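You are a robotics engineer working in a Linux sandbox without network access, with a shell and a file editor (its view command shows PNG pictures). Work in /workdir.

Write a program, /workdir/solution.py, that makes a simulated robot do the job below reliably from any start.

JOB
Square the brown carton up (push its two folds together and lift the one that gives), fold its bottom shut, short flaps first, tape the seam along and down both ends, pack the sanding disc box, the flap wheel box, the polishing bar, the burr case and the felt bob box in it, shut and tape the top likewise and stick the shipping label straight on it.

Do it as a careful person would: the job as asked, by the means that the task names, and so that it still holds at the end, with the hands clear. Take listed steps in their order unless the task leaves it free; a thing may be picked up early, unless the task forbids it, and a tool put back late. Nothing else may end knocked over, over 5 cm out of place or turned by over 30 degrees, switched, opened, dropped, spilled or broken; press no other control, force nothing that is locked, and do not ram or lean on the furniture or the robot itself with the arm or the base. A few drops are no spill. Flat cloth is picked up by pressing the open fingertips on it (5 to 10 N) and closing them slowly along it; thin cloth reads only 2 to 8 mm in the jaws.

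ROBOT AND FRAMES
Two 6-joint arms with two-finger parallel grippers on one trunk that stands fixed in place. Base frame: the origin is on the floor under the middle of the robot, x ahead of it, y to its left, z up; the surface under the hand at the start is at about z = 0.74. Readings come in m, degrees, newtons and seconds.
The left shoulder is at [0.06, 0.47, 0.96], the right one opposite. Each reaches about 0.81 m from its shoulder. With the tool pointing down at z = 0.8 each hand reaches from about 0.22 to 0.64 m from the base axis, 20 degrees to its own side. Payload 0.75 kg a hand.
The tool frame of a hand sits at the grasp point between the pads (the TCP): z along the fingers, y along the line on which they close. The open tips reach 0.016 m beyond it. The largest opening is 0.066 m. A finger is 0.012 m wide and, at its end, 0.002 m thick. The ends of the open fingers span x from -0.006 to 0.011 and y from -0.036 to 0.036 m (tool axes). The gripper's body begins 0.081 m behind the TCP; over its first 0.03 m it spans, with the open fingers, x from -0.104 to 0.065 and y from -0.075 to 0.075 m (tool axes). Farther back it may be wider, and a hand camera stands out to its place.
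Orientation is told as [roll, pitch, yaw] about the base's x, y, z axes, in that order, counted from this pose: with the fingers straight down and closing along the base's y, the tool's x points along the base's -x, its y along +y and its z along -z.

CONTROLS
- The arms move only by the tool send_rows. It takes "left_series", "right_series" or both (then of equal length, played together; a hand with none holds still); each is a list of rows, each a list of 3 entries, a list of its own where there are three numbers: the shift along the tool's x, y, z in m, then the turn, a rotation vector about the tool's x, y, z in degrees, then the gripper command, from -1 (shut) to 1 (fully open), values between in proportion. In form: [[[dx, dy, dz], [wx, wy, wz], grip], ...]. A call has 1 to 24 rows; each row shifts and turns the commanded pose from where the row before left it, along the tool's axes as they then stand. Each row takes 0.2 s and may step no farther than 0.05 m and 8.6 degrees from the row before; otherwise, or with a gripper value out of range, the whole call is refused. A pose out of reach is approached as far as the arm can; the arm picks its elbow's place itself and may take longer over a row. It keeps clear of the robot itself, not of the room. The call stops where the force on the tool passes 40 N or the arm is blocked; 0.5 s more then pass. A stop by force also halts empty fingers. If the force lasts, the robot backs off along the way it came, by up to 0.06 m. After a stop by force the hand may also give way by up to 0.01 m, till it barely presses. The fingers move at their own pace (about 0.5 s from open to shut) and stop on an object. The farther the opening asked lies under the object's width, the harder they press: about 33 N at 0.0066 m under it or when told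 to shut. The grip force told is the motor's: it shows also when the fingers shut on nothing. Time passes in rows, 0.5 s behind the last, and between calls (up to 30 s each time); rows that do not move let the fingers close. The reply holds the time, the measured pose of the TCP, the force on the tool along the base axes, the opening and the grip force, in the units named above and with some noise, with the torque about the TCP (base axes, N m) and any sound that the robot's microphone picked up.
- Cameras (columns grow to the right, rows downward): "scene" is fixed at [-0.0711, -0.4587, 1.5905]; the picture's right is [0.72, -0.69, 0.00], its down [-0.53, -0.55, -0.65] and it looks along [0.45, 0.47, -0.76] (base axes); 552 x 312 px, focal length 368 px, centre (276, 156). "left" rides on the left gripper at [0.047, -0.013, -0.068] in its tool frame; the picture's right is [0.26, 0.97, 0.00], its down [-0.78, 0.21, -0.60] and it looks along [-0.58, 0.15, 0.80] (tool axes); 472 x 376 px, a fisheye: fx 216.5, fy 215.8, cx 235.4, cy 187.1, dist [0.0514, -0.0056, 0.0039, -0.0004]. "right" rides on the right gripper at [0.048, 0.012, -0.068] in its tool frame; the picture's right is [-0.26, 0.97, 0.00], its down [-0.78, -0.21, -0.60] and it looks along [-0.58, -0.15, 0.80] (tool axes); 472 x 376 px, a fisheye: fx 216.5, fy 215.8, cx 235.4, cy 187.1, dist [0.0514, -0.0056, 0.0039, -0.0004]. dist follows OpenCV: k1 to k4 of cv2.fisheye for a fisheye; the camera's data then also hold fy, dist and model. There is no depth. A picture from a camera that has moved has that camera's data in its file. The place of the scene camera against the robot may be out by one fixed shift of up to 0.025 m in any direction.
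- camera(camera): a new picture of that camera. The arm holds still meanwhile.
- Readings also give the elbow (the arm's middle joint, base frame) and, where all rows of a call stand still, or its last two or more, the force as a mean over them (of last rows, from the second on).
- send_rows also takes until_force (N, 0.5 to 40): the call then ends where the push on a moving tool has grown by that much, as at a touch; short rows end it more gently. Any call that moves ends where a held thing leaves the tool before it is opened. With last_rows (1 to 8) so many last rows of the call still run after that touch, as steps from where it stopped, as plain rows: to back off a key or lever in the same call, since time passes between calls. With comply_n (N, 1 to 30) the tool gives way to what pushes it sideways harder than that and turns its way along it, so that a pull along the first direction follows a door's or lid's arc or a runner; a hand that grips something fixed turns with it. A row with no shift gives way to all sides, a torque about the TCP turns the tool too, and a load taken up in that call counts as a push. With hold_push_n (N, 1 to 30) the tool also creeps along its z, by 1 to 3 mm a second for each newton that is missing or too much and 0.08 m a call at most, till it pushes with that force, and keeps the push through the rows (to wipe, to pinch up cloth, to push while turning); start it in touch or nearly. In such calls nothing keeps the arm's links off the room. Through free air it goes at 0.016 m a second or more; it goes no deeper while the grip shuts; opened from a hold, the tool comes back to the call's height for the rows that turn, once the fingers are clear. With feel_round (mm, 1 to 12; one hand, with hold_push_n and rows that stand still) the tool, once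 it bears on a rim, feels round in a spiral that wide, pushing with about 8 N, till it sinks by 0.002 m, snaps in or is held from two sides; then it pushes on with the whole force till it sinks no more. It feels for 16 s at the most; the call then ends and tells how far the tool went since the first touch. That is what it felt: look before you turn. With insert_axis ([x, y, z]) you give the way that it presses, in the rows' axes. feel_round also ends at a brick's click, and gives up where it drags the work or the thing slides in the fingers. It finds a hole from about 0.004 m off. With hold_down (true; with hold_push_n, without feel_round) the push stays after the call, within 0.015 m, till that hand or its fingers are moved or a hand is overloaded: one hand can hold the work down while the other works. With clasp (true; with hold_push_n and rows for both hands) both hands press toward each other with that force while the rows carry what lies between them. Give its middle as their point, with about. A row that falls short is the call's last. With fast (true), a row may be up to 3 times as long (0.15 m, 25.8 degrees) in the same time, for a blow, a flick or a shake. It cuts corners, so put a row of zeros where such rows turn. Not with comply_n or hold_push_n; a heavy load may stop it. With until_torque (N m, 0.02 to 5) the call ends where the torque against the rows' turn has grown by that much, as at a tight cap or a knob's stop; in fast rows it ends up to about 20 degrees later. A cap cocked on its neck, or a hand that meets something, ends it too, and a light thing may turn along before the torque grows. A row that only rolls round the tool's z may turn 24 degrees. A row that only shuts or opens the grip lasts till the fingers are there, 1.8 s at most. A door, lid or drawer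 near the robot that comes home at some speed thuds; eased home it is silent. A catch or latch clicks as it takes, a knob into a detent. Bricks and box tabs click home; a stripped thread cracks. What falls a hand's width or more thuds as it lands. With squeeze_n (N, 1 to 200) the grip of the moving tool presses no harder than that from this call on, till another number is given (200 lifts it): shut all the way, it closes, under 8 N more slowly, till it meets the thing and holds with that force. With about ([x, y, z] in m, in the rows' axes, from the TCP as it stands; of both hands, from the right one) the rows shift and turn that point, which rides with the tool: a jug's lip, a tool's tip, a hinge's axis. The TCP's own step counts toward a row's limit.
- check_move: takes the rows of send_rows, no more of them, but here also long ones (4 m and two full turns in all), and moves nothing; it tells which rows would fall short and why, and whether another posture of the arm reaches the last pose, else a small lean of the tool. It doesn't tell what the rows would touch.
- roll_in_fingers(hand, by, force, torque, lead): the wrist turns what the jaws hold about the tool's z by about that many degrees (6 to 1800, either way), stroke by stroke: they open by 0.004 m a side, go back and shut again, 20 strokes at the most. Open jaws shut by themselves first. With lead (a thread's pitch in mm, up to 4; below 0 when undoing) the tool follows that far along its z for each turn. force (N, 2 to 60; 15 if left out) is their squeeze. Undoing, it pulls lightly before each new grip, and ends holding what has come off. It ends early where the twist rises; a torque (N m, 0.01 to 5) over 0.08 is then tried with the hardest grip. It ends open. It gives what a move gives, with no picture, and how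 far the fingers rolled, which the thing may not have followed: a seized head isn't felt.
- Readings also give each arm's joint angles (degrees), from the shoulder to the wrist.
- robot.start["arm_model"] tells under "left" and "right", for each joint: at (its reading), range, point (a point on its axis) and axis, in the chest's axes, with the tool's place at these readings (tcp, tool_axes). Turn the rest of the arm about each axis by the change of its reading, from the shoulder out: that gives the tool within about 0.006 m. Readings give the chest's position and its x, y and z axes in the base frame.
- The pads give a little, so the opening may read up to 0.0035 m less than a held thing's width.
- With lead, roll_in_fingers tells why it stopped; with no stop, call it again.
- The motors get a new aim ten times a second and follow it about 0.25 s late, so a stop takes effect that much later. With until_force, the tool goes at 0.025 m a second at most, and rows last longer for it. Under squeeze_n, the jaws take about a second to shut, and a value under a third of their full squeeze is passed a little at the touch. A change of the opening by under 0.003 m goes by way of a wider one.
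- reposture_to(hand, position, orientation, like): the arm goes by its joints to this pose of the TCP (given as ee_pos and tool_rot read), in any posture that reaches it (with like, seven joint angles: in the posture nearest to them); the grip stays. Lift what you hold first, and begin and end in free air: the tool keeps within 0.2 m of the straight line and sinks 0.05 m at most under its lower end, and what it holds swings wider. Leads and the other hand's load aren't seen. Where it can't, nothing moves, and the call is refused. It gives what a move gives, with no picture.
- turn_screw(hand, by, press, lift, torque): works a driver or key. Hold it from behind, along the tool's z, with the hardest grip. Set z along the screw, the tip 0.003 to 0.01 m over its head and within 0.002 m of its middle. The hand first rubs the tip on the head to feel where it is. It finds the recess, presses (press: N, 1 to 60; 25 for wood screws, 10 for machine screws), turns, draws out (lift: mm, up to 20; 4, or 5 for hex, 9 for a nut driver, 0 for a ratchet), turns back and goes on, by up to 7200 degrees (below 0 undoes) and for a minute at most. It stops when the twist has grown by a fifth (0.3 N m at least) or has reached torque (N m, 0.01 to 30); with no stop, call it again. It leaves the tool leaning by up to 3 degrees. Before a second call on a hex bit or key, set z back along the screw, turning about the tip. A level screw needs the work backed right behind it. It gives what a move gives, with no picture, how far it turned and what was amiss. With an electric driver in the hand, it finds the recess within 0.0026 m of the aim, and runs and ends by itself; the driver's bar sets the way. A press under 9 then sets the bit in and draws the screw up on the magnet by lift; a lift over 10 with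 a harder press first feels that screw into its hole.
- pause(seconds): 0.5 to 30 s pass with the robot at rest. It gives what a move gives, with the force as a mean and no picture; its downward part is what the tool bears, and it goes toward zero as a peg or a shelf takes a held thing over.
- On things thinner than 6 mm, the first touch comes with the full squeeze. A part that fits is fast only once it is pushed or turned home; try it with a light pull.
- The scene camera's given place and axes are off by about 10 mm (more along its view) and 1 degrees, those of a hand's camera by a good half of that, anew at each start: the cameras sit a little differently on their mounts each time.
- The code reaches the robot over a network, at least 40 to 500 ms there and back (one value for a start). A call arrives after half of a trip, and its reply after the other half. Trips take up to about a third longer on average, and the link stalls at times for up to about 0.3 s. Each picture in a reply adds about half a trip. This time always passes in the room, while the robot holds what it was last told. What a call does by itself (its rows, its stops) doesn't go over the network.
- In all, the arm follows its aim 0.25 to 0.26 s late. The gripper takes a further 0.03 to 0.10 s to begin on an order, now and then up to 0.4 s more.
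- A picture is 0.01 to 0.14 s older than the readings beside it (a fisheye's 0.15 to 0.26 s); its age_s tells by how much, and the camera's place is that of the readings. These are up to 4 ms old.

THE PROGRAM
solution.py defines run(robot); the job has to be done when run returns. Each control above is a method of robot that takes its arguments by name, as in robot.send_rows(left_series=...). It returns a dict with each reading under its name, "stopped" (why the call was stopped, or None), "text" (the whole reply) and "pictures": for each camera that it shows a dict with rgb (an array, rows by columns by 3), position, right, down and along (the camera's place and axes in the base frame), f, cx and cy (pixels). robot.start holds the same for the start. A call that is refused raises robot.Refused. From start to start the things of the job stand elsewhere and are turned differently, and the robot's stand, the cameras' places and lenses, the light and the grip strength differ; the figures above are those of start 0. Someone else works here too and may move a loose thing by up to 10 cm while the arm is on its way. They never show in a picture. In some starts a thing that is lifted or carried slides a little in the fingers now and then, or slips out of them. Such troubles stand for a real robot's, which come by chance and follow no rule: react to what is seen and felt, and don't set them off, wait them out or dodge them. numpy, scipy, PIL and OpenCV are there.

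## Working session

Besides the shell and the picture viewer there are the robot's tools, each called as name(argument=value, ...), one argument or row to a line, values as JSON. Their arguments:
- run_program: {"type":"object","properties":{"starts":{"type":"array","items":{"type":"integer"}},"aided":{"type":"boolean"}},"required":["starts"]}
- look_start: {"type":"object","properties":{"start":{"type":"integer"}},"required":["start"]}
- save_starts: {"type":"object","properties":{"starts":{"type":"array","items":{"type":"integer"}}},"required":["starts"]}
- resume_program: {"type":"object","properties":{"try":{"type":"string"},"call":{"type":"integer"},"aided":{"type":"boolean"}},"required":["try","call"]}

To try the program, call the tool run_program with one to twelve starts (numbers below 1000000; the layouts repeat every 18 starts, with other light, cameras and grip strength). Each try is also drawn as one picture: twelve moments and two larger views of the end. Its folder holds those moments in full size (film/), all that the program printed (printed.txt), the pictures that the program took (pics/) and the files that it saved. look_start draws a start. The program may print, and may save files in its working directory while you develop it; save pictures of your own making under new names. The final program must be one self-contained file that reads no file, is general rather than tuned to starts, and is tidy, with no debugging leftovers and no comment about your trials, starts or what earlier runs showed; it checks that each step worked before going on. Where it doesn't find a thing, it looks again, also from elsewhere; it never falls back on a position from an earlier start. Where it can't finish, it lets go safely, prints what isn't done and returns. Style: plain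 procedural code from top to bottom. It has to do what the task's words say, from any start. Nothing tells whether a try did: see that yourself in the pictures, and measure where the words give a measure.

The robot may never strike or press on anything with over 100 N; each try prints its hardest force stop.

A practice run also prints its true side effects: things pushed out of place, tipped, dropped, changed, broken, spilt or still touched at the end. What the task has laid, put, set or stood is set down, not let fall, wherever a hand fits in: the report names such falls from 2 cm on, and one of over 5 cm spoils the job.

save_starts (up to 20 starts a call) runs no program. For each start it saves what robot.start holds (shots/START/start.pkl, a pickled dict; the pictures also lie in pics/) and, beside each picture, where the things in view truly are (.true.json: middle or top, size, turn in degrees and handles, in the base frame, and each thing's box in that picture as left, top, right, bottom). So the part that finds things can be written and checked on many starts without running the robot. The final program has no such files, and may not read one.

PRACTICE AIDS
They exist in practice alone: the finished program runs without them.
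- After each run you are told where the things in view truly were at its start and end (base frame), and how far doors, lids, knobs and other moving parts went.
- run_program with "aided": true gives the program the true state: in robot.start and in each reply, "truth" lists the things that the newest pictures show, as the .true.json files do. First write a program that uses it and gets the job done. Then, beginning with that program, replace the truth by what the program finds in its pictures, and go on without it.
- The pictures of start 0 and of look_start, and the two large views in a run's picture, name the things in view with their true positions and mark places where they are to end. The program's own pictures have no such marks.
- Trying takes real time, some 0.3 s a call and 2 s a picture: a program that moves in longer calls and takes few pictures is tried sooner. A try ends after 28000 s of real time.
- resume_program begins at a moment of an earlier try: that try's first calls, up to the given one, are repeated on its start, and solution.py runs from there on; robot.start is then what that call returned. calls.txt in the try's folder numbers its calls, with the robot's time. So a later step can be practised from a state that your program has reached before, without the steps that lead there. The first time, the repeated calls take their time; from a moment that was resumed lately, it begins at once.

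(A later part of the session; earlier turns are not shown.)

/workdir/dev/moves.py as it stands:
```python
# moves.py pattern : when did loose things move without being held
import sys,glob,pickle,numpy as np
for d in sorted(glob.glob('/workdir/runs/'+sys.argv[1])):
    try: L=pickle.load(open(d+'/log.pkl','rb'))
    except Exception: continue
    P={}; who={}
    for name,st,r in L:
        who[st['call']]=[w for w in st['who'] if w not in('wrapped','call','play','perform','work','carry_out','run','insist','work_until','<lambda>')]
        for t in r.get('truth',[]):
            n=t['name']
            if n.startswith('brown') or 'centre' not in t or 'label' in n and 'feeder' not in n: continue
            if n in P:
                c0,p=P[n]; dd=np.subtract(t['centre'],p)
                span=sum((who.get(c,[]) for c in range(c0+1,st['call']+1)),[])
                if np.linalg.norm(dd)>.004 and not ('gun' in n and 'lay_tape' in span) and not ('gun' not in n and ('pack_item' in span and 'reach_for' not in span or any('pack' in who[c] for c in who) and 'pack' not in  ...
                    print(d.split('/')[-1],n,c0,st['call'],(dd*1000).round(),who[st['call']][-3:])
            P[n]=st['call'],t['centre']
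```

run_program(
  starts=[84,85,86,87,88,89,90,91,92,93,95,97],
  aided=true,
)

```text
start 84: the program ran to its end; ended at 1828 s after 548 calls; force stops 0; side effects: none; picture: runs/064_start84/film.png
truly, at the start (base frame, m): brown carton middle [0.399, 0.196, 0.742], turned -55.0 degrees; sanding disc box middle [0.264, 0.371, 0.759], turned -70.0 degrees; brown carton inside top [0.365, 0.171, 0.818], turned -55.0 degrees; flap wheel box middle [0.327, 0.499, 0.758], turned 169.0 degrees; polishing bar middle [0.468, 0.369, 0.753], turned 161.0 degrees; burr case middle [0.441, -0.332, 0.751], turned 153.0 degrees; felt bob box middle [0.444, -0.452, 0.757], turned 104.0 degrees; shipping label middle [0.601, 0.327, 0.815], turned -80.0 degrees; brown carton left top flap middle [0.446, 0.272, 0.748], turned to 0.0 degrees (shut 90.0, open 0.0); brown carton left wall middle [0.379, 0.224, 0.748], turned to 2.0 degrees (shut 90.0, open 0.0); brown carton back bottom flap middle [0.415, 0.023, 0.751], turned to 0.0 degrees (shut 90.0, open 0.0); brown carton front top flap middle [0.47, 0.245, 0.742], turned to 0.0 degrees (shut 90.0, open 0.0); brown carton left bottom flap middle [0.311, 0.177, 0.748], turned to 0.0 degrees (shut 90.0, open 0.0); brown carton front bottom flap middle [0.329, 0.146, 0.742], turned to 0.0 degrees (shut 90.0, open 0.0); brown carton back wall middle [0.486, 0.073, 0.751], turned to 178.0 degrees (shut 90.0, open 0.0); red tape gun middle [0.504, -0.167, 0.769], turned 4.0 degrees
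truly, at the end (base frame, m): brown carton middle [0.407, 0.077, 0.79], turned -26.0 degrees; brown carton inside top [0.374, 0.007, 0.748], turned -26.0 degrees; shipping label middle [0.389, 0.042, 0.84], turned -116.0 degrees; label feeder middle [0.639, 0.333, 0.777], turned -80.0 degrees; red tape gun middle [0.507, -0.17, 0.769], turned 2.0 degrees; brown carton back wall middle [0.342, -0.062, 0.79], turned to 90.3 degrees (shut 90.0, open 0.0); brown carton front top flap middle [0.391, 0.042, 0.838], turned to 90.3 degrees (shut 90.0, open 0.0); brown carton back top flap middle [0.358, -0.028, 0.838], turned to 90.1 degrees (shut 90.0, open 0.0)
truly, parts that move: brown carton left top flap turns from 90 (shut) to 0 (open) degrees: 0 at the start, 0 to 131.1 on the way, 90 at the end; brown carton left wall turns from 90 (shut) to 0 (open) degrees: 2 at the start, 2 to 135.1 on the way, 89.7 at the end; brown carton back bottom flap turns from 90 (shut) to 0 (open) degrees: 0 at the start, 0 to 90.4 on the way, 90 at the end; brown carton front top flap turns from 90 (shut) to 0 (open) degrees: 0 at the start, -79.2 to 90.3 on the way, 90.3 at the end; brown carton left bottom flap turns from 90 (shut) to 0 (open) degrees: 0 at the start, 0 to 133.2 on the way, 89.7 at the end; brown carton front bottom flap turns from 90 (shut) to 0 (open) degrees: 0 at the start, 0 to 90.4 on the way, 90 at the end; brown carton back wall turns from 90 (shut) to 0 (open) degrees: 178 at the start, 45 to 178 on the way, 90.3 at the end; brown carton back top flap turns from 90 (shut) to 0 (open) degrees: 0 at the start, -79.2 to 90.3 on the way, 90.1 at the end
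ok

start 85: the program ran to its end; ended at 1742 s after 514 calls; force stops 0; side effects: none; picture: runs/064_start85/film.png
truly, at the start (base frame, m): brown carton middle [0.345, 0.15, 0.742], turned -90.0 degrees; sanding disc box middle [0.244, 0.519, 0.759], turned 133.0 degrees; brown carton inside top [0.303, 0.15, 0.818], turned -90.0 degrees; flap wheel box middle [0.354, 0.532, 0.758], turned -36.0 degrees; polishing bar middle [0.556, 0.234, 0.753], turned 130.0 degrees; burr case middle [0.271, -0.387, 0.751], turned 114.0 degrees; felt bob box middle [0.384, -0.366, 0.757], turned -18.0 degrees; shipping label middle [0.473, 0.395, 0.815], turned -90.0 degrees; brown carton back bottom flap middle [0.259, 0.0, 0.751], turned to 0.0 degrees (shut 90.0, open 0.0); brown carton back wall middle [0.345, 0.0, 0.751], turned to 178.0 degrees (shut 90.0, open 0.0); brown carton front bottom flap middle [0.259, 0.15, 0.742], turned to 0.0 degrees (shut 90.0, open 0.0); brown carton back top flap middle [0.431, 0.0, 0.751], turned to 0.0 degrees (shut 90.0, open 0.0); brown carton left bottom flap middle [0.263, 0.185, 0.748], turned to 0.0 degrees (shut 90.0, open 0.0); brown carton left wall middle [0.345, 0.185, 0.748], turned to 2.0 degrees (shut 90.0, open 0.0); brown carton front top flap middle [0.431, 0.15, 0.742], turned to 0.0 degrees (shut 90.0, open 0.0); brown carton left top flap middle [0.427, 0.185, 0.748], turned to 0.0 degrees (shut 90.0, open 0.0)
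truly, at the end (base frame, m): brown carton middle [0.443, 0.047, 0.79], turned -30.0 degrees; brown carton inside top [0.405, -0.02, 0.748], turned -30.0 degrees; shipping label middle [0.425, 0.013, 0.84], turned -120.0 degrees; label feeder middle [0.511, 0.395, 0.777], turned -90.0 degrees; red tape gun middle [0.364, -0.214, 0.769], turned 1.0 degrees; brown carton back wall middle [0.366, -0.086, 0.79], turned to 89.8 degrees (shut 90.0, open 0.0); depth sleeve middle [0.415, -0.82, 0.797], turned -90.0 degrees; brown carton back top flap middle [0.385, -0.053, 0.838], turned to 90.1 degrees (shut 90.0, open 0.0)
truly, parts that move: brown carton back bottom flap turns from 90 (shut) to 0 (open) degrees: 0 at the start, 0 to 90.3 on the way, 90 at the end; brown carton back wall turns from 90 (shut) to 0 (open) degrees: 178 at the start, 45 to 178 on the way, 89.8 at the end; brown carton front bottom flap turns from 90 (shut) to 0 (open) degrees: 0 at the start, 0 to 90.3 on the way, 90 at the end; brown carton back top flap turns from 90 (shut) to 0 (open) degrees: 0 at the start, -76.1 to 90.3 on the way, 90.1 at the end; brown carton left bottom flap turns from 90 (shut) to 0 (open) degrees: 0 at the start, 0 to 133.3 on the way, 89.7 at the end; brown carton left wall turns from 90 (shut) to 0 (open) degrees: 2 at the start, 2 to 135 on the way, 90.2 at the end; brown carton front top flap turns from 90 (shut) to 0 (open) degrees: 0 at the start, -81.9 to 90.3 on the way, 90.3 at the end; brown carton left top flap turns from 90 (shut) to 0 (open) degrees: 0 at the start, 0 to 131.1 on the way, 90 at the end
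ok

start 86: the program ran to its end; ended at 1519 s after 493 calls; force stops 0; side effects: none; picture: runs/064_start86/film.png
truly, at the start (base frame, m): brown carton middle [0.345, 0.1, 0.742], turned -90.0 degrees; sanding disc box middle [0.409, 0.462, 0.759], turned -44.0 degrees; brown carton inside top [0.303, 0.1, 0.818], turned -90.0 degrees; flap wheel box middle [0.303, 0.465, 0.758], turned -175.0 degrees; polishing bar middle [0.288, 0.364, 0.753], turned -20.0 degrees; burr case middle [0.417, -0.425, 0.751], turned 176.0 degrees; felt bob box middle [0.298, -0.477, 0.757], turned -67.0 degrees; shipping label middle [0.473, 0.345, 0.815], turned -90.0 degrees; brown carton back bottom flap middle [0.259, -0.05, 0.751], turned to 0.0 degrees (shut 90.0, open 0.0); brown carton back wall middle [0.345, -0.05, 0.751], turned to 178.0 degrees (shut 90.0, open 0.0); brown carton front bottom flap middle [0.259, 0.1, 0.742], turned to 0.0 degrees (shut 90.0, open 0.0); brown carton back top flap middle [0.431, -0.05, 0.751], turned to 0.0 degrees (shut 90.0, open 0.0); brown carton left bottom flap middle [0.263, 0.135, 0.748], turned to 0.0 degrees (shut 90.0, open 0.0); brown carton left wall middle [0.345, 0.135, 0.748], turned to 2.0 degrees (shut 90.0, open 0.0); brown carton front top flap middle [0.431, 0.1, 0.742], turned to 0.0 degrees (shut 90.0, open 0.0); brown carton left top flap middle [0.427, 0.135, 0.748], turned to 0.0 degrees (shut 90.0, open 0.0)
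truly, at the end (base frame, m): brown carton middle [0.46, 0.0, 0.79], turned -36.0 degrees; shipping label middle [0.438, -0.031, 0.84], turned -127.0 degrees; red tape gun middle [0.37, -0.267, 0.769], turned -4.0 degrees; label feeder middle [0.511, 0.345, 0.777], turned -90.0 degrees; brown carton back wall middle [0.369, -0.124, 0.79], turned to 90.1 degrees (shut 90.0, open 0.0); brown carton back top flap middle [0.392, -0.093, 0.838], turned to 90.1 degrees (shut 90.0, open 0.0); brown carton back bottom flap middle [0.392, -0.093, 0.742], turned to 90.0 degrees (shut 90.0, open 0.0)
truly, parts that move: brown carton back bottom flap turns from 90 (shut) to 0 (open) degrees: 0 at the start, 0 to 90.3 on the way, 90 at the end; brown carton back wall turns from 90 (shut) to 0 (open) degrees: 178 at the start, 45 to 178 on the way, 90.1 at the end; brown carton front bottom flap turns from 90 (shut) to 0 (open) degrees: 0 at the start, 0 to 90.3 on the way, 90 at the end; brown carton back top flap turns from 90 (shut) to 0 (open) degrees: 0 at the start, -77.9 to 90.3 on the way, 90.1 at the end; brown carton left bottom flap turns from 90 (shut) to 0 (open) degrees: 0 at the start, 0 to 133.5 on the way, 89.7 at the end; brown carton left wall turns from 90 (shut) to 0 (open) degrees: 2 at the start, 2 to 135.1 on the way, 89.9 at the end; brown carton front top flap turns from 90 (shut) to 0 (open) degrees: 0 at the start, -76.4 to 90.3 on the way, 90.3 at the end; brown carton left top flap turns from 90 (shut) to 0 (open) degrees: 0 at the start, 0 to 131.1 on the way, 90 at the end
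ok

start 87: the program ran to its end; ended at 1781 s after 525 calls; force stops 0; side effects: none; picture: runs/064_start87/film.png
truly, at the start (base frame, m): sanding disc box middle [0.357, 0.542, 0.759], turned -1.0 degrees; brown carton inside top [0.34, 0.18, 0.818], turned -117.0 degrees; flap wheel box middle [0.432, 0.366, 0.758], turned -82.0 degrees; polishing bar middle [0.296, 0.375, 0.753], turned 18.0 degrees; burr case middle [0.284, -0.327, 0.751], turned -142.0 degrees; felt bob box middle [0.439, -0.347, 0.757], turned -140.0 degrees; shipping label middle [0.545, 0.382, 0.815], turned -100.0 degrees; brown carton back wall middle [0.31, 0.027, 0.751], turned to 178.0 degrees (shut 90.0, open 0.0); brown carton back bottom flap middle [0.233, 0.066, 0.751], turned to 0.0 degrees (shut 90.0, open 0.0); brown carton back top flap middle [0.387, -0.011, 0.751], turned to 0.0 degrees (shut 90.0, open 0.0); brown carton front bottom flap middle [0.301, 0.2, 0.742], turned to 0.0 degrees (shut 90.0, open 0.0); brown carton left wall middle [0.393, 0.193, 0.748], turned to 2.0 degrees (shut 90.0, open 0.0); brown carton front top flap middle [0.455, 0.122, 0.742], turned to 0.0 degrees (shut 90.0, open 0.0); brown carton left bottom flap middle [0.32, 0.23, 0.748], turned to 0.0 degrees (shut 90.0, open 0.0); brown carton left top flap middle [0.467, 0.156, 0.748], turned to 0.0 degrees (shut 90.0, open 0.0); red tape gun middle [0.359, -0.198, 0.769], turned -2.0 degrees
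truly, at the end (base frame, m): brown carton middle [0.421, 0.07, 0.79], turned -29.0 degrees; brown carton inside top [0.385, 0.002, 0.748], turned -29.0 degrees; shipping label middle [0.4, 0.035, 0.84], turned -119.0 degrees; red tape gun middle [0.356, -0.197, 0.769], turned -2.0 degrees; label feeder middle [0.583, 0.376, 0.777], turned -100.0 degrees; depth sleeve middle [0.415, -0.82, 0.797], turned -90.0 degrees; brown carton back wall middle [0.345, -0.064, 0.79], turned to 89.0 degrees (shut 90.0, open 0.0); brown carton left top flap middle [0.318, 0.037, 0.834], turned to 90.0 degrees (shut 90.0, open 0.0)
truly, parts that move: brown carton back wall turns from 90 (shut) to 0 (open) degrees: 178 at the start, 45 to 178 on the way, 89 at the end; brown carton back bottom flap turns from 90 (shut) to 0 (open) degrees: 0 at the start, 0 to 90.4 on the way, 90 at the end; brown carton back top flap turns from 90 (shut) to 0 (open) degrees: 0 at the start, -77.8 to 90.3 on the way, 90.1 at the end; brown carton front bottom flap turns from 90 (shut) to 0 (open) degrees: 0 at the start, 0 to 90.4 on the way, 90 at the end; brown carton left wall turns from 90 (shut) to 0 (open) degrees: 2 at the start, 2 to 135 on the way, 91 at the end; brown carton front top flap turns from 90 (shut) to 0 (open) degrees: 0 at the start, -80.6 to 90.3 on the way, 90.3 at the end; brown carton left bottom flap turns from 90 (shut) to 0 (open) degrees: 0 at the start, 0 to 133.6 on the way, 89.7 at the end; brown carton left top flap turns from 90 (shut) to 0 (open) degrees: 0 at the start, 0 to 131.1 on the way, 90 at the end
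ok

start 88: the program ran to its end; ended at 1660 s after 514 calls; force stops 0; side effects: none; picture: runs/064_start88/film.png
truly, at the start (base frame, m): sanding disc box middle [0.26, 0.32, 0.759], turned 106.0 degrees; brown carton inside top [0.345, 0.1, 0.818], turned -76.0 degrees; flap wheel box middle [0.262, 0.44, 0.758], turned 68.0 degrees; polishing bar middle [0.364, 0.487, 0.753], turned -63.0 degrees; burr case middle [0.24, -0.41, 0.751], turned -150.0 degrees; felt bob box middle [0.439, -0.403, 0.757], turned -22.0 degrees; shipping label middle [0.388, 0.333, 0.815], turned -94.0 degrees; brown carton back bottom flap middle [0.339, -0.057, 0.751], turned to 0.0 degrees (shut 90.0, open 0.0); brown carton front bottom flap middle [0.302, 0.089, 0.742], turned to 0.0 degrees (shut 90.0, open 0.0); brown carton back wall middle [0.422, -0.035, 0.751], turned to 178.0 degrees (shut 90.0, open 0.0); brown carton left bottom flap middle [0.297, 0.124, 0.748], turned to 0.0 degrees (shut 90.0, open 0.0); brown carton left wall middle [0.377, 0.144, 0.748], turned to 2.0 degrees (shut 90.0, open 0.0); brown carton back top flap middle [0.506, -0.014, 0.751], turned to 0.0 degrees (shut 90.0, open 0.0); label feeder middle [0.426, 0.33, 0.777], turned -94.0 degrees; red tape gun middle [0.383, -0.23, 0.769], turned -5.0 degrees; brown carton left top flap middle [0.457, 0.164, 0.748], turned to 0.0 degrees (shut 90.0, open 0.0)
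truly, at the end (base frame, m): brown carton middle [0.456, 0.029, 0.79], turned -33.0 degrees; shipping label middle [0.437, 0.0, 0.84], turned -121.0 degrees; label feeder middle [0.427, 0.33, 0.777], turned -94.0 degrees; red tape gun middle [0.379, -0.232, 0.769], turned -5.0 degrees; brown carton back wall middle [0.373, -0.1, 0.79], turned to 90.0 degrees (shut 90.0, open 0.0); brown carton back top flap middle [0.394, -0.068, 0.838], turned to 90.1 degrees (shut 90.0, open 0.0)
truly, parts that move: brown carton back bottom flap turns from 90 (shut) to 0 (open) degrees: 0 at the start, 0 to 90.3 on the way, 90 at the end; brown carton front bottom flap turns from 90 (shut) to 0 (open) degrees: 0 at the start, 0 to 90.3 on the way, 90 at the end; brown carton back wall turns from 90 (shut) to 0 (open) degrees: 178 at the start, 45 to 178 on the way, 90 at the end; brown carton left bottom flap turns from 90 (shut) to 0 (open) degrees: 0 at the start, 0 to 133.6 on the way, 89.7 at the end; brown carton left wall turns from 90 (shut) to 0 (open) degrees: 2 at the start, 2 to 135 on the way, 90 at the end; brown carton back top flap turns from 90 (shut) to 0 (open) degrees: 0 at the start, -77.4 to 90.3 on the way, 90.1 at the end; brown carton left top flap turns from 90 (shut) to 0 (open) degrees: 0 at the start, 0 to 131.1 on the way, 90 at the end; brown carton front top flap turns from 90 (shut) to 0 (open) degrees: 0 at the start, -78 to 90.3 on the way, 90.3 at the end
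ok

start 89: the program ran to its end; ended at 1831 s after 507 calls; force stops 0; side effects: none; picture: runs/064_start89/film.png
truly, at the start (base frame, m): sanding disc box middle [0.358, 0.492, 0.759], turned -22.0 degrees; brown carton inside top [0.366, 0.016, 0.819], turned -120.0 degrees; flap wheel box middle [0.304, 0.261, 0.758], turned -178.0 degrees; polishing bar middle [0.438, 0.361, 0.753], turned -140.0 degrees; burr case middle [0.399, -0.452, 0.751], turned 97.0 degrees; felt bob box middle [0.504, -0.432, 0.757], turned 75.0 degrees; shipping label middle [0.548, 0.3, 0.815], turned -76.0 degrees; brown carton left bottom flap middle [0.348, 0.067, 0.749], turned to 0.0 degrees (shut 90.0, open 0.0); brown carton left wall middle [0.42, 0.026, 0.749], turned to 2.0 degrees (shut 90.0, open 0.0); brown carton front bottom flap middle [0.328, 0.038, 0.742], turned to 0.0 degrees (shut 90.0, open 0.0); label feeder middle [0.585, 0.31, 0.777], turned -76.0 degrees; brown carton back bottom flap middle [0.254, -0.092, 0.751], turned to 0.0 degrees (shut 90.0, open 0.0); brown carton left top flap middle [0.492, -0.015, 0.749], turned to 0.0 degrees (shut 90.0, open 0.0); brown carton back wall middle [0.329, -0.135, 0.751], turned to 178.0 degrees (shut 90.0, open 0.0); brown carton front top flap middle [0.478, -0.047, 0.742], turned to 0.0 degrees (shut 90.0, open 0.0); brown carton back top flap middle [0.404, -0.177, 0.751], turned to 0.1 degrees (shut 90.0, open 0.0)
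truly, at the end (base frame, m): brown carton middle [0.443, 0.016, 0.79], turned -35.0 degrees; brown carton inside top [0.4, -0.047, 0.748], turned -35.0 degrees; shipping label middle [0.42, -0.014, 0.84], turned -124.0 degrees; red tape gun middle [0.51, -0.255, 0.769], turned -9.0 degrees; label feeder middle [0.585, 0.31, 0.777], turned -76.0 degrees; brown carton back wall middle [0.357, -0.111, 0.79], turned to 90.2 degrees (shut 90.0, open 0.0); brown carton back top flap middle [0.378, -0.079, 0.838], turned to 90.0 degrees (shut 90.0, open 0.0); brown carton right top flap middle [0.461, -0.089, 0.834], turned to 90.0 degrees (shut 90.0, open 0.0); brown carton right wall middle [0.492, -0.111, 0.79], turned to 89.8 degrees (shut 90.0, open 0.0)
truly, parts that move: brown carton left bottom flap turns from 90 (shut) to 0 (open) degrees: 0 at the start, 0 to 134 on the way, 89.7 at the end; brown carton left wall turns from 90 (shut) to 0 (open) degrees: 2 at the start, 2 to 135 on the way, 89.8 at the end; brown carton front bottom flap turns from 90 (shut) to 0 (open) degrees: 0 at the start, 0 to 90.3 on the way, 90 at the end; brown carton back bottom flap turns from 90 (shut) to 0 (open) degrees: 0 at the start, 0 to 90.3 on the way, 90 at the end; brown carton left top flap turns from 90 (shut) to 0 (open) degrees: 0 at the start, 0 to 131.1 on the way, 90 at the end; brown carton back wall turns from 90 (shut) to 0 (open) degrees: 178 at the start, 45 to 178 on the way, 90.2 at the end; brown carton front top flap turns from 90 (shut) to 0 (open) degrees: 0 at the start, -82.7 to 90.3 on the way, 90.3 at the end; brown carton back top flap turns from 90 (shut) to 0 (open) degrees: 0.1 at the start, -77 to 90.3 on the way, 90 at the end
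ok

start 90: the program ran to its end; ended at 1553 s after 495 calls; force stops 0; side effects: none; picture: runs/064_start90/film.png
truly, at the start (base frame, m): brown carton middle [0.416, 0.069, 0.742], turned -78.0 degrees; sanding disc box middle [0.366, 0.286, 0.759], turned 85.0 degrees; brown carton inside top [0.375, 0.06, 0.818], turned -78.0 degrees; flap wheel box middle [0.613, 0.482, 0.758], turned -36.0 degrees; polishing bar middle [0.442, 0.352, 0.753], turned -75.0 degrees; burr case middle [0.424, -0.353, 0.751], turned 5.0 degrees; felt bob box middle [0.446, -0.469, 0.757], turned 173.0 degrees; shipping label middle [0.572, 0.32, 0.815], turned -108.0 degrees; brown carton left wall middle [0.409, 0.104, 0.748], turned to 2.0 degrees (shut 90.0, open 0.0); brown carton left top flap middle [0.49, 0.121, 0.748], turned to 0.0 degrees (shut 90.0, open 0.0); brown carton left bottom flap middle [0.328, 0.086, 0.748], turned to 0.0 degrees (shut 90.0, open 0.0); label feeder middle [0.608, 0.308, 0.777], turned -108.0 degrees; brown carton front top flap middle [0.501, 0.087, 0.742], turned to 0.0 degrees (shut 90.0, open 0.0); brown carton back bottom flap middle [0.363, -0.095, 0.751], turned to 0.0 degrees (shut 90.0, open 0.0); brown carton front bottom flap middle [0.332, 0.051, 0.742], turned to 0.0 degrees (shut 90.0, open 0.0); brown carton back wall middle [0.448, -0.077, 0.751], turned to 178.0 degrees (shut 90.0, open 0.0)
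truly, at the end (base frame, m): brown carton middle [0.445, -0.012, 0.79], turned -37.0 degrees; shipping label middle [0.419, -0.041, 0.84], turned -128.0 degrees; brown carton back wall middle [0.351, -0.134, 0.79], turned to 90.2 degrees (shut 90.0, open 0.0); brown carton back top flap middle [0.375, -0.104, 0.838], turned to 90.1 degrees (shut 90.0, open 0.0); label feeder middle [0.608, 0.308, 0.777], turned -108.0 degrees; brown carton right top flap middle [0.456, -0.118, 0.834], turned to 90.0 degrees (shut 90.0, open 0.0); brown carton right wall middle [0.487, -0.141, 0.79], turned to 89.8 degrees (shut 90.0, open 0.0); brown carton back bottom flap middle [0.375, -0.104, 0.742], turned to 90.0 degrees (shut 90.0, open 0.0); red tape gun middle [0.589, -0.225, 0.769], turned -1.0 degrees; brown carton front top flap middle [0.421, -0.042, 0.838], turned to 90.3 degrees (shut 90.0, open 0.0)
truly, parts that move: brown carton left wall turns from 90 (shut) to 0 (open) degrees: 2 at the start, 2 to 135 on the way, 89.8 at the end; brown carton left top flap turns from 90 (shut) to 0 (open) degrees: 0 at the start, 0 to 131.1 on the way, 90 at the end; brown carton left bottom flap turns from 90 (shut) to 0 (open) degrees: 0 at the start, 0 to 133.5 on the way, 89.7 at the end; brown carton front top flap turns from 90 (shut) to 0 (open) degrees: 0 at the start, -78.9 to 90.3 on the way, 90.3 at the end; brown carton back bottom flap turns from 90 (shut) to 0 (open) degrees: 0 at the start, 0 to 90.4 on the way, 90 at the end; brown carton front bottom flap turns from 90 (shut) to 0 (open) degrees: 0 at the start, 0 to 90.4 on the way, 90 at the end; brown carton back wall turns from 90 (shut) to 0 (open) degrees: 178 at the start, 45 to 178 on the way, 90.2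 at the end; brown carton back top flap turns from 90 (shut) to 0 (open) degrees: 0 at the start, -77.9 to 90.3 on the way, 90.1 at the end
ok

start 91: the program ran to its end; ended at 2024 s after 562 calls; force stops 0; side effects: none; picture: runs/064_start91/film.png
truly, at the start (base frame, m): sanding disc box middle [0.361, 0.27, 0.759], turned -66.0 degrees; brown carton inside top [0.453, 0.1, 0.818], turned -90.0 degrees; flap wheel box middle [0.415, 0.456, 0.758], turned -9.0 degrees; polishing bar middle [0.519, 0.421, 0.753], turned -100.0 degrees; burr case middle [0.491, -0.42, 0.751], turned -97.0 degrees; felt bob box middle [0.598, -0.393, 0.757], turned -30.0 degrees; shipping label middle [0.623, 0.345, 0.815], turned -90.0 degrees; brown carton back bottom flap middle [0.409, -0.05, 0.751], turned to 0.0 degrees (shut 90.0, open 0.0); brown carton back wall middle [0.495, -0.05, 0.751], turned to 178.0 degrees (shut 90.0, open 0.0); brown carton front bottom flap middle [0.409, 0.1, 0.742], turned to 0.0 degrees (shut 90.0, open 0.0); brown carton left bottom flap middle [0.413, 0.135, 0.748], turned to 0.0 degrees (shut 90.0, open 0.0); brown carton back top flap middle [0.581, -0.05, 0.751], turned to 0.0 degrees (shut 90.0, open 0.0); brown carton left wall middle [0.495, 0.135, 0.748], turned to 2.0 degrees (shut 90.0, open 0.0); red tape gun middle [0.514, -0.265, 0.769], turned 0.0 degrees; brown carton front top flap middle [0.581, 0.1, 0.742], turned to 0.0 degrees (shut 90.0, open 0.0); brown carton left top flap middle [0.577, 0.135, 0.748], turned to 0.0 degrees (shut 90.0, open 0.0)
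truly, at the end (base frame, m): shipping label middle [0.413, -0.026, 0.84], turned -126.0 degrees; red tape gun middle [0.511, -0.267, 0.769], turned -1.0 degrees; brown carton back wall middle [0.348, -0.122, 0.79], turned to 90.1 degrees (shut 90.0, open 0.0); brown carton back top flap middle [0.37, -0.09, 0.838], turned to 90.1 degrees (shut 90.0, open 0.0); brown carton right top flap middle [0.452, -0.101, 0.834], turned to 90.0 degrees (shut 90.0, open 0.0); brown carton right wall middle [0.483, -0.123, 0.79], turned to 89.9 degrees (shut 90.0, open 0.0); label feeder middle [0.661, 0.345, 0.777], turned -90.0 degrees
truly, parts that move: brown carton back bottom flap turns from 90 (shut) to 0 (open) degrees: 0 at the start, 0 to 90.4 on the way, 90 at the end; brown carton back wall turns from 90 (shut) to 0 (open) degrees: 178 at the start, 45 to 178 on the way, 90.1 at the end; brown carton front bottom flap turns from 90 (shut) to 0 (open) degrees: 0 at the start, 0 to 90.4 on the way, 90 at the end; brown carton left bottom flap turns from 90 (shut) to 0 (open) degrees: 0 at the start, 0 to 133.7 on the way, 89.7 at the end; brown carton back top flap turns from 90 (shut) to 0 (open) degrees: 0 at the start, -75.3 to 90.3 on the way, 90.1 at the end; brown carton left wall turns from 90 (shut) to 0 (open) degrees: 2 at the start, 2 to 135 on the way, 89.9 at the end; brown carton front top flap turns from 90 (shut) to 0 (open) degrees: 0 at the start, -78.2 to 90.3 on the way, 90.3 at the end; brown carton left top flap turns from 90 (shut) to 0 (open) degrees: 0 at the start, 0 to 131.1 on the way, 90 at the end
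ok

start 92: the program ran to its end; ended at 1601 s after 478 calls; force stops 0; side effects: none; picture: runs/064_start92/film.png
truly, at the start (base frame, m): sanding disc box middle [0.699, 0.207, 0.759], turned -122.0 degrees; brown carton inside top [0.453, 0.1, 0.818], turned -90.0 degrees; flap wheel box middle [0.505, 0.411, 0.758], turned -146.0 degrees; polishing bar middle [0.509, 0.304, 0.753], turned -40.0 degrees; burr case middle [0.384, -0.454, 0.751], turned 40.0 degrees; felt bob box middle [0.563, -0.44, 0.757], turned -24.0 degrees; shipping label middle [0.623, 0.345, 0.815], turned -90.0 degrees; brown carton back bottom flap middle [0.409, -0.05, 0.751], turned to 0.0 degrees (shut 90.0, open 0.0); brown carton back wall middle [0.495, -0.05, 0.751], turned to 178.0 degrees (shut 90.0, open 0.0); brown carton left bottom flap middle [0.413, 0.135, 0.748], turned to 0.0 degrees (shut 90.0, open 0.0); brown carton left wall middle [0.495, 0.135, 0.748], turned to 2.0 degrees (shut 90.0, open 0.0); brown carton front bottom flap middle [0.409, 0.1, 0.742], turned to 0.0 degrees (shut 90.0, open 0.0); brown carton back top flap middle [0.581, -0.05, 0.751], turned to 0.0 degrees (shut 90.0, open 0.0); brown carton left top flap middle [0.577, 0.135, 0.748], turned to 0.0 degrees (shut 90.0, open 0.0); red tape gun middle [0.514, -0.265, 0.769], turned 0.0 degrees; label feeder middle [0.661, 0.345, 0.777], turned -90.0 degrees
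truly, at the end (base frame, m): brown carton middle [0.455, -0.01, 0.79], turned -37.0 degrees; shipping label middle [0.428, -0.041, 0.84], turned -127.0 degrees; red tape gun middle [0.515, -0.267, 0.769], turned -1.0 degrees; brown carton back wall middle [0.362, -0.133, 0.79], turned to 90.1 degrees (shut 90.0, open 0.0); brown carton back top flap middle [0.385, -0.103, 0.838], turned to 90.1 degrees (shut 90.0, open 0.0); brown carton right top flap middle [0.467, -0.116, 0.834], turned to 90.0 degrees (shut 90.0, open 0.0); brown carton right wall middle [0.498, -0.139, 0.79], turned to 89.9 degrees (shut 90.0, open 0.0); label feeder middle [0.661, 0.345, 0.777], turned -90.0 degrees; brown carton back bottom flap middle [0.385, -0.103, 0.742], turned to 90.0 degrees (shut 90.0, open 0.0)
truly, parts that move: brown carton back bottom flap turns from 90 (shut) to 0 (open) degrees: 0 at the start, 0 to 90.4 on the way, 90 at the end; brown carton back wall turns from 90 (shut) to 0 (open) degrees: 178 at the start, 45 to 178 on the way, 90.1 at the end; brown carton left bottom flap turns from 90 (shut) to 0 (open) degrees: 0 at the start, 0 to 134.1 on the way, 89.7 at the end; brown carton left wall turns from 90 (shut) to 0 (open) degrees: 2 at the start, 2 to 135 on the way, 89.9 at the end; brown carton front bottom flap turns from 90 (shut) to 0 (open) degrees: 0 at the start, 0 to 90.4 on the way, 90 at the end; brown carton back top flap turns from 90 (shut) to 0 (open) degrees: 0 at the start, -74.1 to 90.3 on the way, 90.1 at the end; brown carton left top flap turns from 90 (shut) to 0 (open) degrees: 0 at the start, 0 to 131.1 on the way, 90 at the end; brown carton right bottom flap turns from 90 (shut) to 0 (open) degrees: -0 at the start, -0 to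 133.9 on the way, 89.7 at the end
ok

start 93: the program ran to its end; ended at 1720 s after 483 calls; force stops 0; side effects: none; picture: runs/064_start93/film.png
truly, at the start (base frame, m): sanding disc box middle [0.608, 0.221, 0.759], turned 14.0 degrees; brown carton inside top [0.276, 0.042, 0.818], turned -73.0 degrees; flap wheel box middle [0.385, 0.429, 0.758], turned 79.0 degrees; polishing bar middle [0.412, 0.289, 0.753], turned -106.0 degrees; burr case middle [0.431, -0.4, 0.751], turned -46.0 degrees; felt bob box middle [0.302, -0.423, 0.757], turned 90.0 degrees; shipping label middle [0.552, 0.386, 0.815], turned -120.0 degrees; brown carton back wall middle [0.36, -0.089, 0.751], turned to 178.0 degrees (shut 90.0, open 0.0); brown carton back bottom flap middle [0.278, -0.114, 0.751], turned to 0.0 degrees (shut 90.0, open 0.0); brown carton back top flap middle [0.443, -0.064, 0.751], turned to 0.0 degrees (shut 90.0, open 0.0); brown carton left wall middle [0.306, 0.088, 0.748], turned to 2.0 degrees (shut 90.0, open 0.0); brown carton front bottom flap middle [0.234, 0.029, 0.742], turned to 0.0 degrees (shut 90.0, open 0.0); brown carton front top flap middle [0.399, 0.08, 0.742], turned to 0.0 degrees (shut 90.0, open 0.0); brown carton left bottom flap middle [0.227, 0.064, 0.748], turned to 0.0 degrees (shut 90.0, open 0.0); brown carton left top flap middle [0.385, 0.112, 0.748], turned to 0.0 degrees (shut 90.0, open 0.0); red tape gun middle [0.476, -0.228, 0.769], turned 11.0 degrees
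truly, at the end (base frame, m): brown carton middle [0.428, 0.019, 0.79], turned -34.0 degrees; shipping label middle [0.405, -0.014, 0.84], turned -125.0 degrees; label feeder middle [0.585, 0.367, 0.777], turned -120.0 degrees; red tape gun middle [0.48, -0.233, 0.769], turned 6.0 degrees; brown carton back wall middle [0.342, -0.109, 0.79], turned to 90.1 degrees (shut 90.0, open 0.0); brown carton back top flap middle [0.364, -0.077, 0.838], turned to 90.0 degrees (shut 90.0, open 0.0); brown carton right top flap middle [0.446, -0.086, 0.834], turned to 90.0 degrees (shut 90.0, open 0.0); brown carton right wall middle [0.478, -0.107, 0.79], turned to 89.9 degrees (shut 90.0, open 0.0)
truly, parts that move: brown carton back wall turns from 90 (shut) to 0 (open) degrees: 178 at the start, 45 to 178 on the way, 90.1 at the end; brown carton back bottom flap turns from 90 (shut) to 0 (open) degrees: 0 at the start, 0 to 90.4 on the way, 90 at the end; brown carton back top flap turns from 90 (shut) to 0 (open) degrees: 0 at the start, -77.6 to 90.3 on the way, 90 at the end; brown carton left wall turns from 90 (shut) to 0 (open) degrees: 2 at the start, 2 to 135 on the way, 89.9 at the end; brown carton front bottom flap turns from 90 (shut) to 0 (open) degrees: 0 at the start, 0 to 90.4 on the way, 90 at the end; brown carton front top flap turns from 90 (shut) to 0 (open) degrees: 0 at the start, -81.1 to 90.3 on the way, 90.3 at the end; brown carton left bottom flap turns from 90 (shut) to 0 (open) degrees: 0 at the start, 0 to 133 on the way, 89.7 at the end; brown carton left top flap turns from 90 (shut) to 0 (open) degrees: 0 at the start, 0 to 131.1 on the way, 90 at the end
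ok

start 95: the program ran to its end; ended at 1583 s after 505 calls; force stops 0; side effects: none; picture: runs/064_start95/film.png
truly, at the start (base frame, m): brown carton middle [0.314, 0.129, 0.742], turned -80.0 degrees; sanding disc box middle [0.217, 0.325, 0.759], turned -117.0 degrees; brown carton inside top [0.273, 0.121, 0.818], turned -80.0 degrees; flap wheel box middle [0.332, 0.39, 0.758], turned 84.0 degrees; polishing bar middle [0.242, 0.57, 0.753], turned -93.0 degrees; burr case middle [0.422, -0.354, 0.751], turned 5.0 degrees; felt bob box middle [0.224, -0.393, 0.757], turned -86.0 degrees; shipping label middle [0.479, 0.358, 0.815], turned -105.0 degrees; label feeder middle [0.516, 0.348, 0.777], turned -105.0 degrees; red tape gun middle [0.42, -0.195, 0.769], turned 2.0 degrees; brown carton left top flap middle [0.389, 0.178, 0.748], turned to 0.0 degrees (shut 90.0, open 0.0); pen middle [0.79, -0.425, 0.745], turned -75.0 degrees; brown carton left wall middle [0.308, 0.163, 0.748], turned to 2.0 degrees (shut 90.0, open 0.0); brown carton front top flap middle [0.399, 0.144, 0.742], turned to 0.0 degrees (shut 90.0, open 0.0); depth sleeve middle [0.415, -0.82, 0.797], turned -90.0 degrees; brown carton left bottom flap middle [0.227, 0.149, 0.748], turned to 0.0 degrees (shut 90.0, open 0.0)
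truly, at the end (base frame, m): brown carton middle [0.445, 0.059, 0.79], turned -32.0 degrees; brown carton inside top [0.405, -0.006, 0.748], turned -32.0 degrees; shipping label middle [0.42, 0.024, 0.84], turned -122.0 degrees; label feeder middle [0.516, 0.348, 0.777], turned -105.0 degrees; red tape gun middle [0.419, -0.195, 0.769], turned 2.0 degrees; depth sleeve middle [0.415, -0.82, 0.797], turned -90.0 degrees; brown carton back wall middle [0.365, -0.072, 0.79], turned to 90.2 degrees (shut 90.0, open 0.0); brown carton back top flap middle [0.385, -0.04, 0.838], turned to 90.1 degrees (shut 90.0, open 0.0)
truly, parts that move: brown carton left top flap turns from 90 (shut) to 0 (open) degrees: 0 at the start, 0 to 131.1 on the way, 90 at the end; brown carton left wall turns from 90 (shut) to 0 (open) degrees: 2 at the start, 2 to 135.1 on the way, 89.8 at the end; brown carton front top flap turns from 90 (shut) to 0 (open) degrees: 0 at the start, -80.2 to 90.3 on the way, 90.3 at the end; brown carton left bottom flap turns from 90 (shut) to 0 (open) degrees: 0 at the start, 0 to 133.8 on the way, 89.7 at the end; brown carton right wall turns from 90 (shut) to 0 (open) degrees: 2 at the start, 2 to 135.1 on the way, 89.8 at the end; brown carton front bottom flap turns from 90 (shut) to 0 (open) degrees: 0 at the start, 0 to 90.4 on the way, 90 at the end; brown carton back wall turns from 90 (shut) to 0 (open) degrees: 178 at the start, 45 to 178 on the way, 90.2 at the end; brown carton back bottom flap turns from 90 (shut) to 0 (open) degrees: 0 at the start, 0 to 90.4 on the way, 90 at the end
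ok

start 97: the program ran to its end; ended at 1889 s after 531 calls; force stops 0; side effects: none; picture: runs/064_start97/film.png
truly, at the start (base frame, m): brown carton middle [0.311, 0.075, 0.742], turned -88.0 degrees; sanding disc box middle [0.383, 0.287, 0.759], turned -108.0 degrees; brown carton inside top [0.269, 0.073, 0.818], turned -88.0 degrees; flap wheel box middle [0.372, 0.423, 0.758], turned -6.0 degrees; polishing bar middle [0.586, 0.165, 0.753], turned -114.0 degrees; burr case middle [0.39, -0.423, 0.751], turned -167.0 degrees; felt bob box middle [0.339, -0.502, 0.757], turned 167.0 degrees; shipping label middle [0.547, 0.316, 0.815], turned -59.0 degrees; label feeder middle [0.579, 0.335, 0.777], turned -59.0 degrees; brown carton back wall middle [0.316, -0.075, 0.751], turned to 178.0 degrees (shut 90.0, open 0.0); brown carton back top flap middle [0.403, -0.072, 0.751], turned to 0.0 degrees (shut 90.0, open 0.0); brown carton back bottom flap middle [0.23, -0.078, 0.751], turned to 0.0 degrees (shut 90.0, open 0.0); brown carton left top flap middle [0.392, 0.112, 0.748], turned to 0.0 degrees (shut 90.0, open 0.0); red tape gun middle [0.479, -0.245, 0.769], turned -4.0 degrees; brown carton front top flap middle [0.398, 0.078, 0.742], turned to 0.0 degrees (shut 90.0, open 0.0); brown carton left wall middle [0.31, 0.11, 0.748], turned to 2.0 degrees (shut 90.0, open 0.0)
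truly, at the end (base frame, m): brown carton middle [0.452, 0.004, 0.79], turned -36.0 degrees; brown carton inside top [0.407, -0.059, 0.748], turned -36.0 degrees; shipping label middle [0.428, -0.027, 0.84], turned -127.0 degrees; red tape gun middle [0.477, -0.249, 0.769], turned -5.0 degrees; label feeder middle [0.579, 0.335, 0.777], turned -59.0 degrees; brown carton back wall middle [0.361, -0.121, 0.79], turned to 89.9 degrees (shut 90.0, open 0.0); brown carton back top flap middle [0.384, -0.09, 0.838], turned to 90.1 degrees (shut 90.0, open 0.0); brown carton right top flap middle [0.466, -0.102, 0.834], turned to 90.0 degrees (shut 90.0, open 0.0); brown carton right wall middle [0.497, -0.124, 0.79], turned to 90.1 degrees (shut 90.0, open 0.0); brown carton back bottom flap middle [0.384, -0.09, 0.742], turned to 90.0 degrees (shut 90.0, open 0.0)
truly, parts that move: brown carton back wall turns from 90 (shut) to 0 (open) degrees: 178 at the start, 45 to 178 on the way, 89.9 at the end; brown carton back top flap turns from 90 (shut) to 0 (open) degrees: 0 at the start, -77.2 to 90.3 on the way, 90.1 at the end; brown carton back bottom flap turns from 90 (shut) to 0 (open) degrees: 0 at the start, 0 to 90.4 on the way, 90 at the end; brown carton left top flap turns from 90 (shut) to 0 (open) degrees: 0 at the start, 0 to 131.1 on the way, 90 at the end; brown carton front top flap turns from 90 (shut) to 0 (open) degrees: 0 at the start, -83.2 to 90.3 on the way, 90.3 at the end; brown carton left wall turns from 90 (shut) to 0 (open) degrees: 2 at the start, 2 to 135.1 on the way, 90.1 at the end; brown carton left bottom flap turns from 90 (shut) to 0 (open) degrees: 0 at the start, 0 to 133.7 on the way, 89.7 at the end; brown carton front bottom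 flap turns from 90 (shut) to 0 (open) degrees: 0 at the start, 0 to 90.4 on the way, 90 at the end
ok
```

```bash
cd /workdir; rm -rf src_064; cp -r src src_064; grep -e STOP -e TROUBLE -e "TAPED F" -e thud runs/064_start*/out.txt | cut -c10-210; python dev/moves.py '064*'; python dev/rv.py dev/unwrap.py "tapes(64,[84,85,86,87,88,89,90,91,92,93,95,97],4)"
```

```text
start84/out.txt:215 t688  TAPED False
start85/out.txt:276 t957 STOP stopped in row 10 (left hand): the held thing left the tool; the commanded pose is now the measured one t: 961.4 left_ee_pos: [0.3417, 0.5409, 0.8435] left_tool_rot: [-2.0
start85/out.txt:276 t961 TROUBLE an arm was stopped on its way ['pack', 'insist', 'pack_item', 'perform', 'play']
start86/out.txt:243 t783 STOP stopped in row 9 (left hand): the held thing left the tool; the commanded pose is now the measured one t: 786.2 left_ee_pos: [0.4131, 0.4606, 0.8319] left_tool_rot: [-0.4,
start86/out.txt:243 t786 TROUBLE an arm was stopped on its way ['pack', 'insist', 'pack_item', 'perform', 'play']
start88/out.txt:194 t622 STOP stopped in row 16 (right hand): the held thing left the tool; the commanded pose is now the measured one t: 627.4 left_ee_pos: [0.3189, 0.4555, 1.0003] left_tool_rot: [3.1
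start88/out.txt:194 t627 TROUBLE an arm was stopped on its way ['put_gun_back', 'carry_out', 'go_to_start', 'travel', 'play']
start89/out.txt:105 t302 TROUBLE a hand has not met what it should ['square_up', 'work_until', 'open_carton', 'perform', 'play']
start97/out.txt:204 t715  TAPED False
064_start90 flap wheel box 286 287 [64. 28.  0.] ['pack', 'pack_item', 'reach_for']
064_start97 depth sleeve 373 374 [ 0. 60.  0.] ['go_to_start', 'travel', 'stay']
064_start97 depth sleeve 374 375 [ 0. 60.  0.] ['pack', 'pack_item', 'reach_for']
064_start97 depth sleeve 375 376 [ 0. 60.  0.] ['pack_item', 'reach_for', 'take_view']
```

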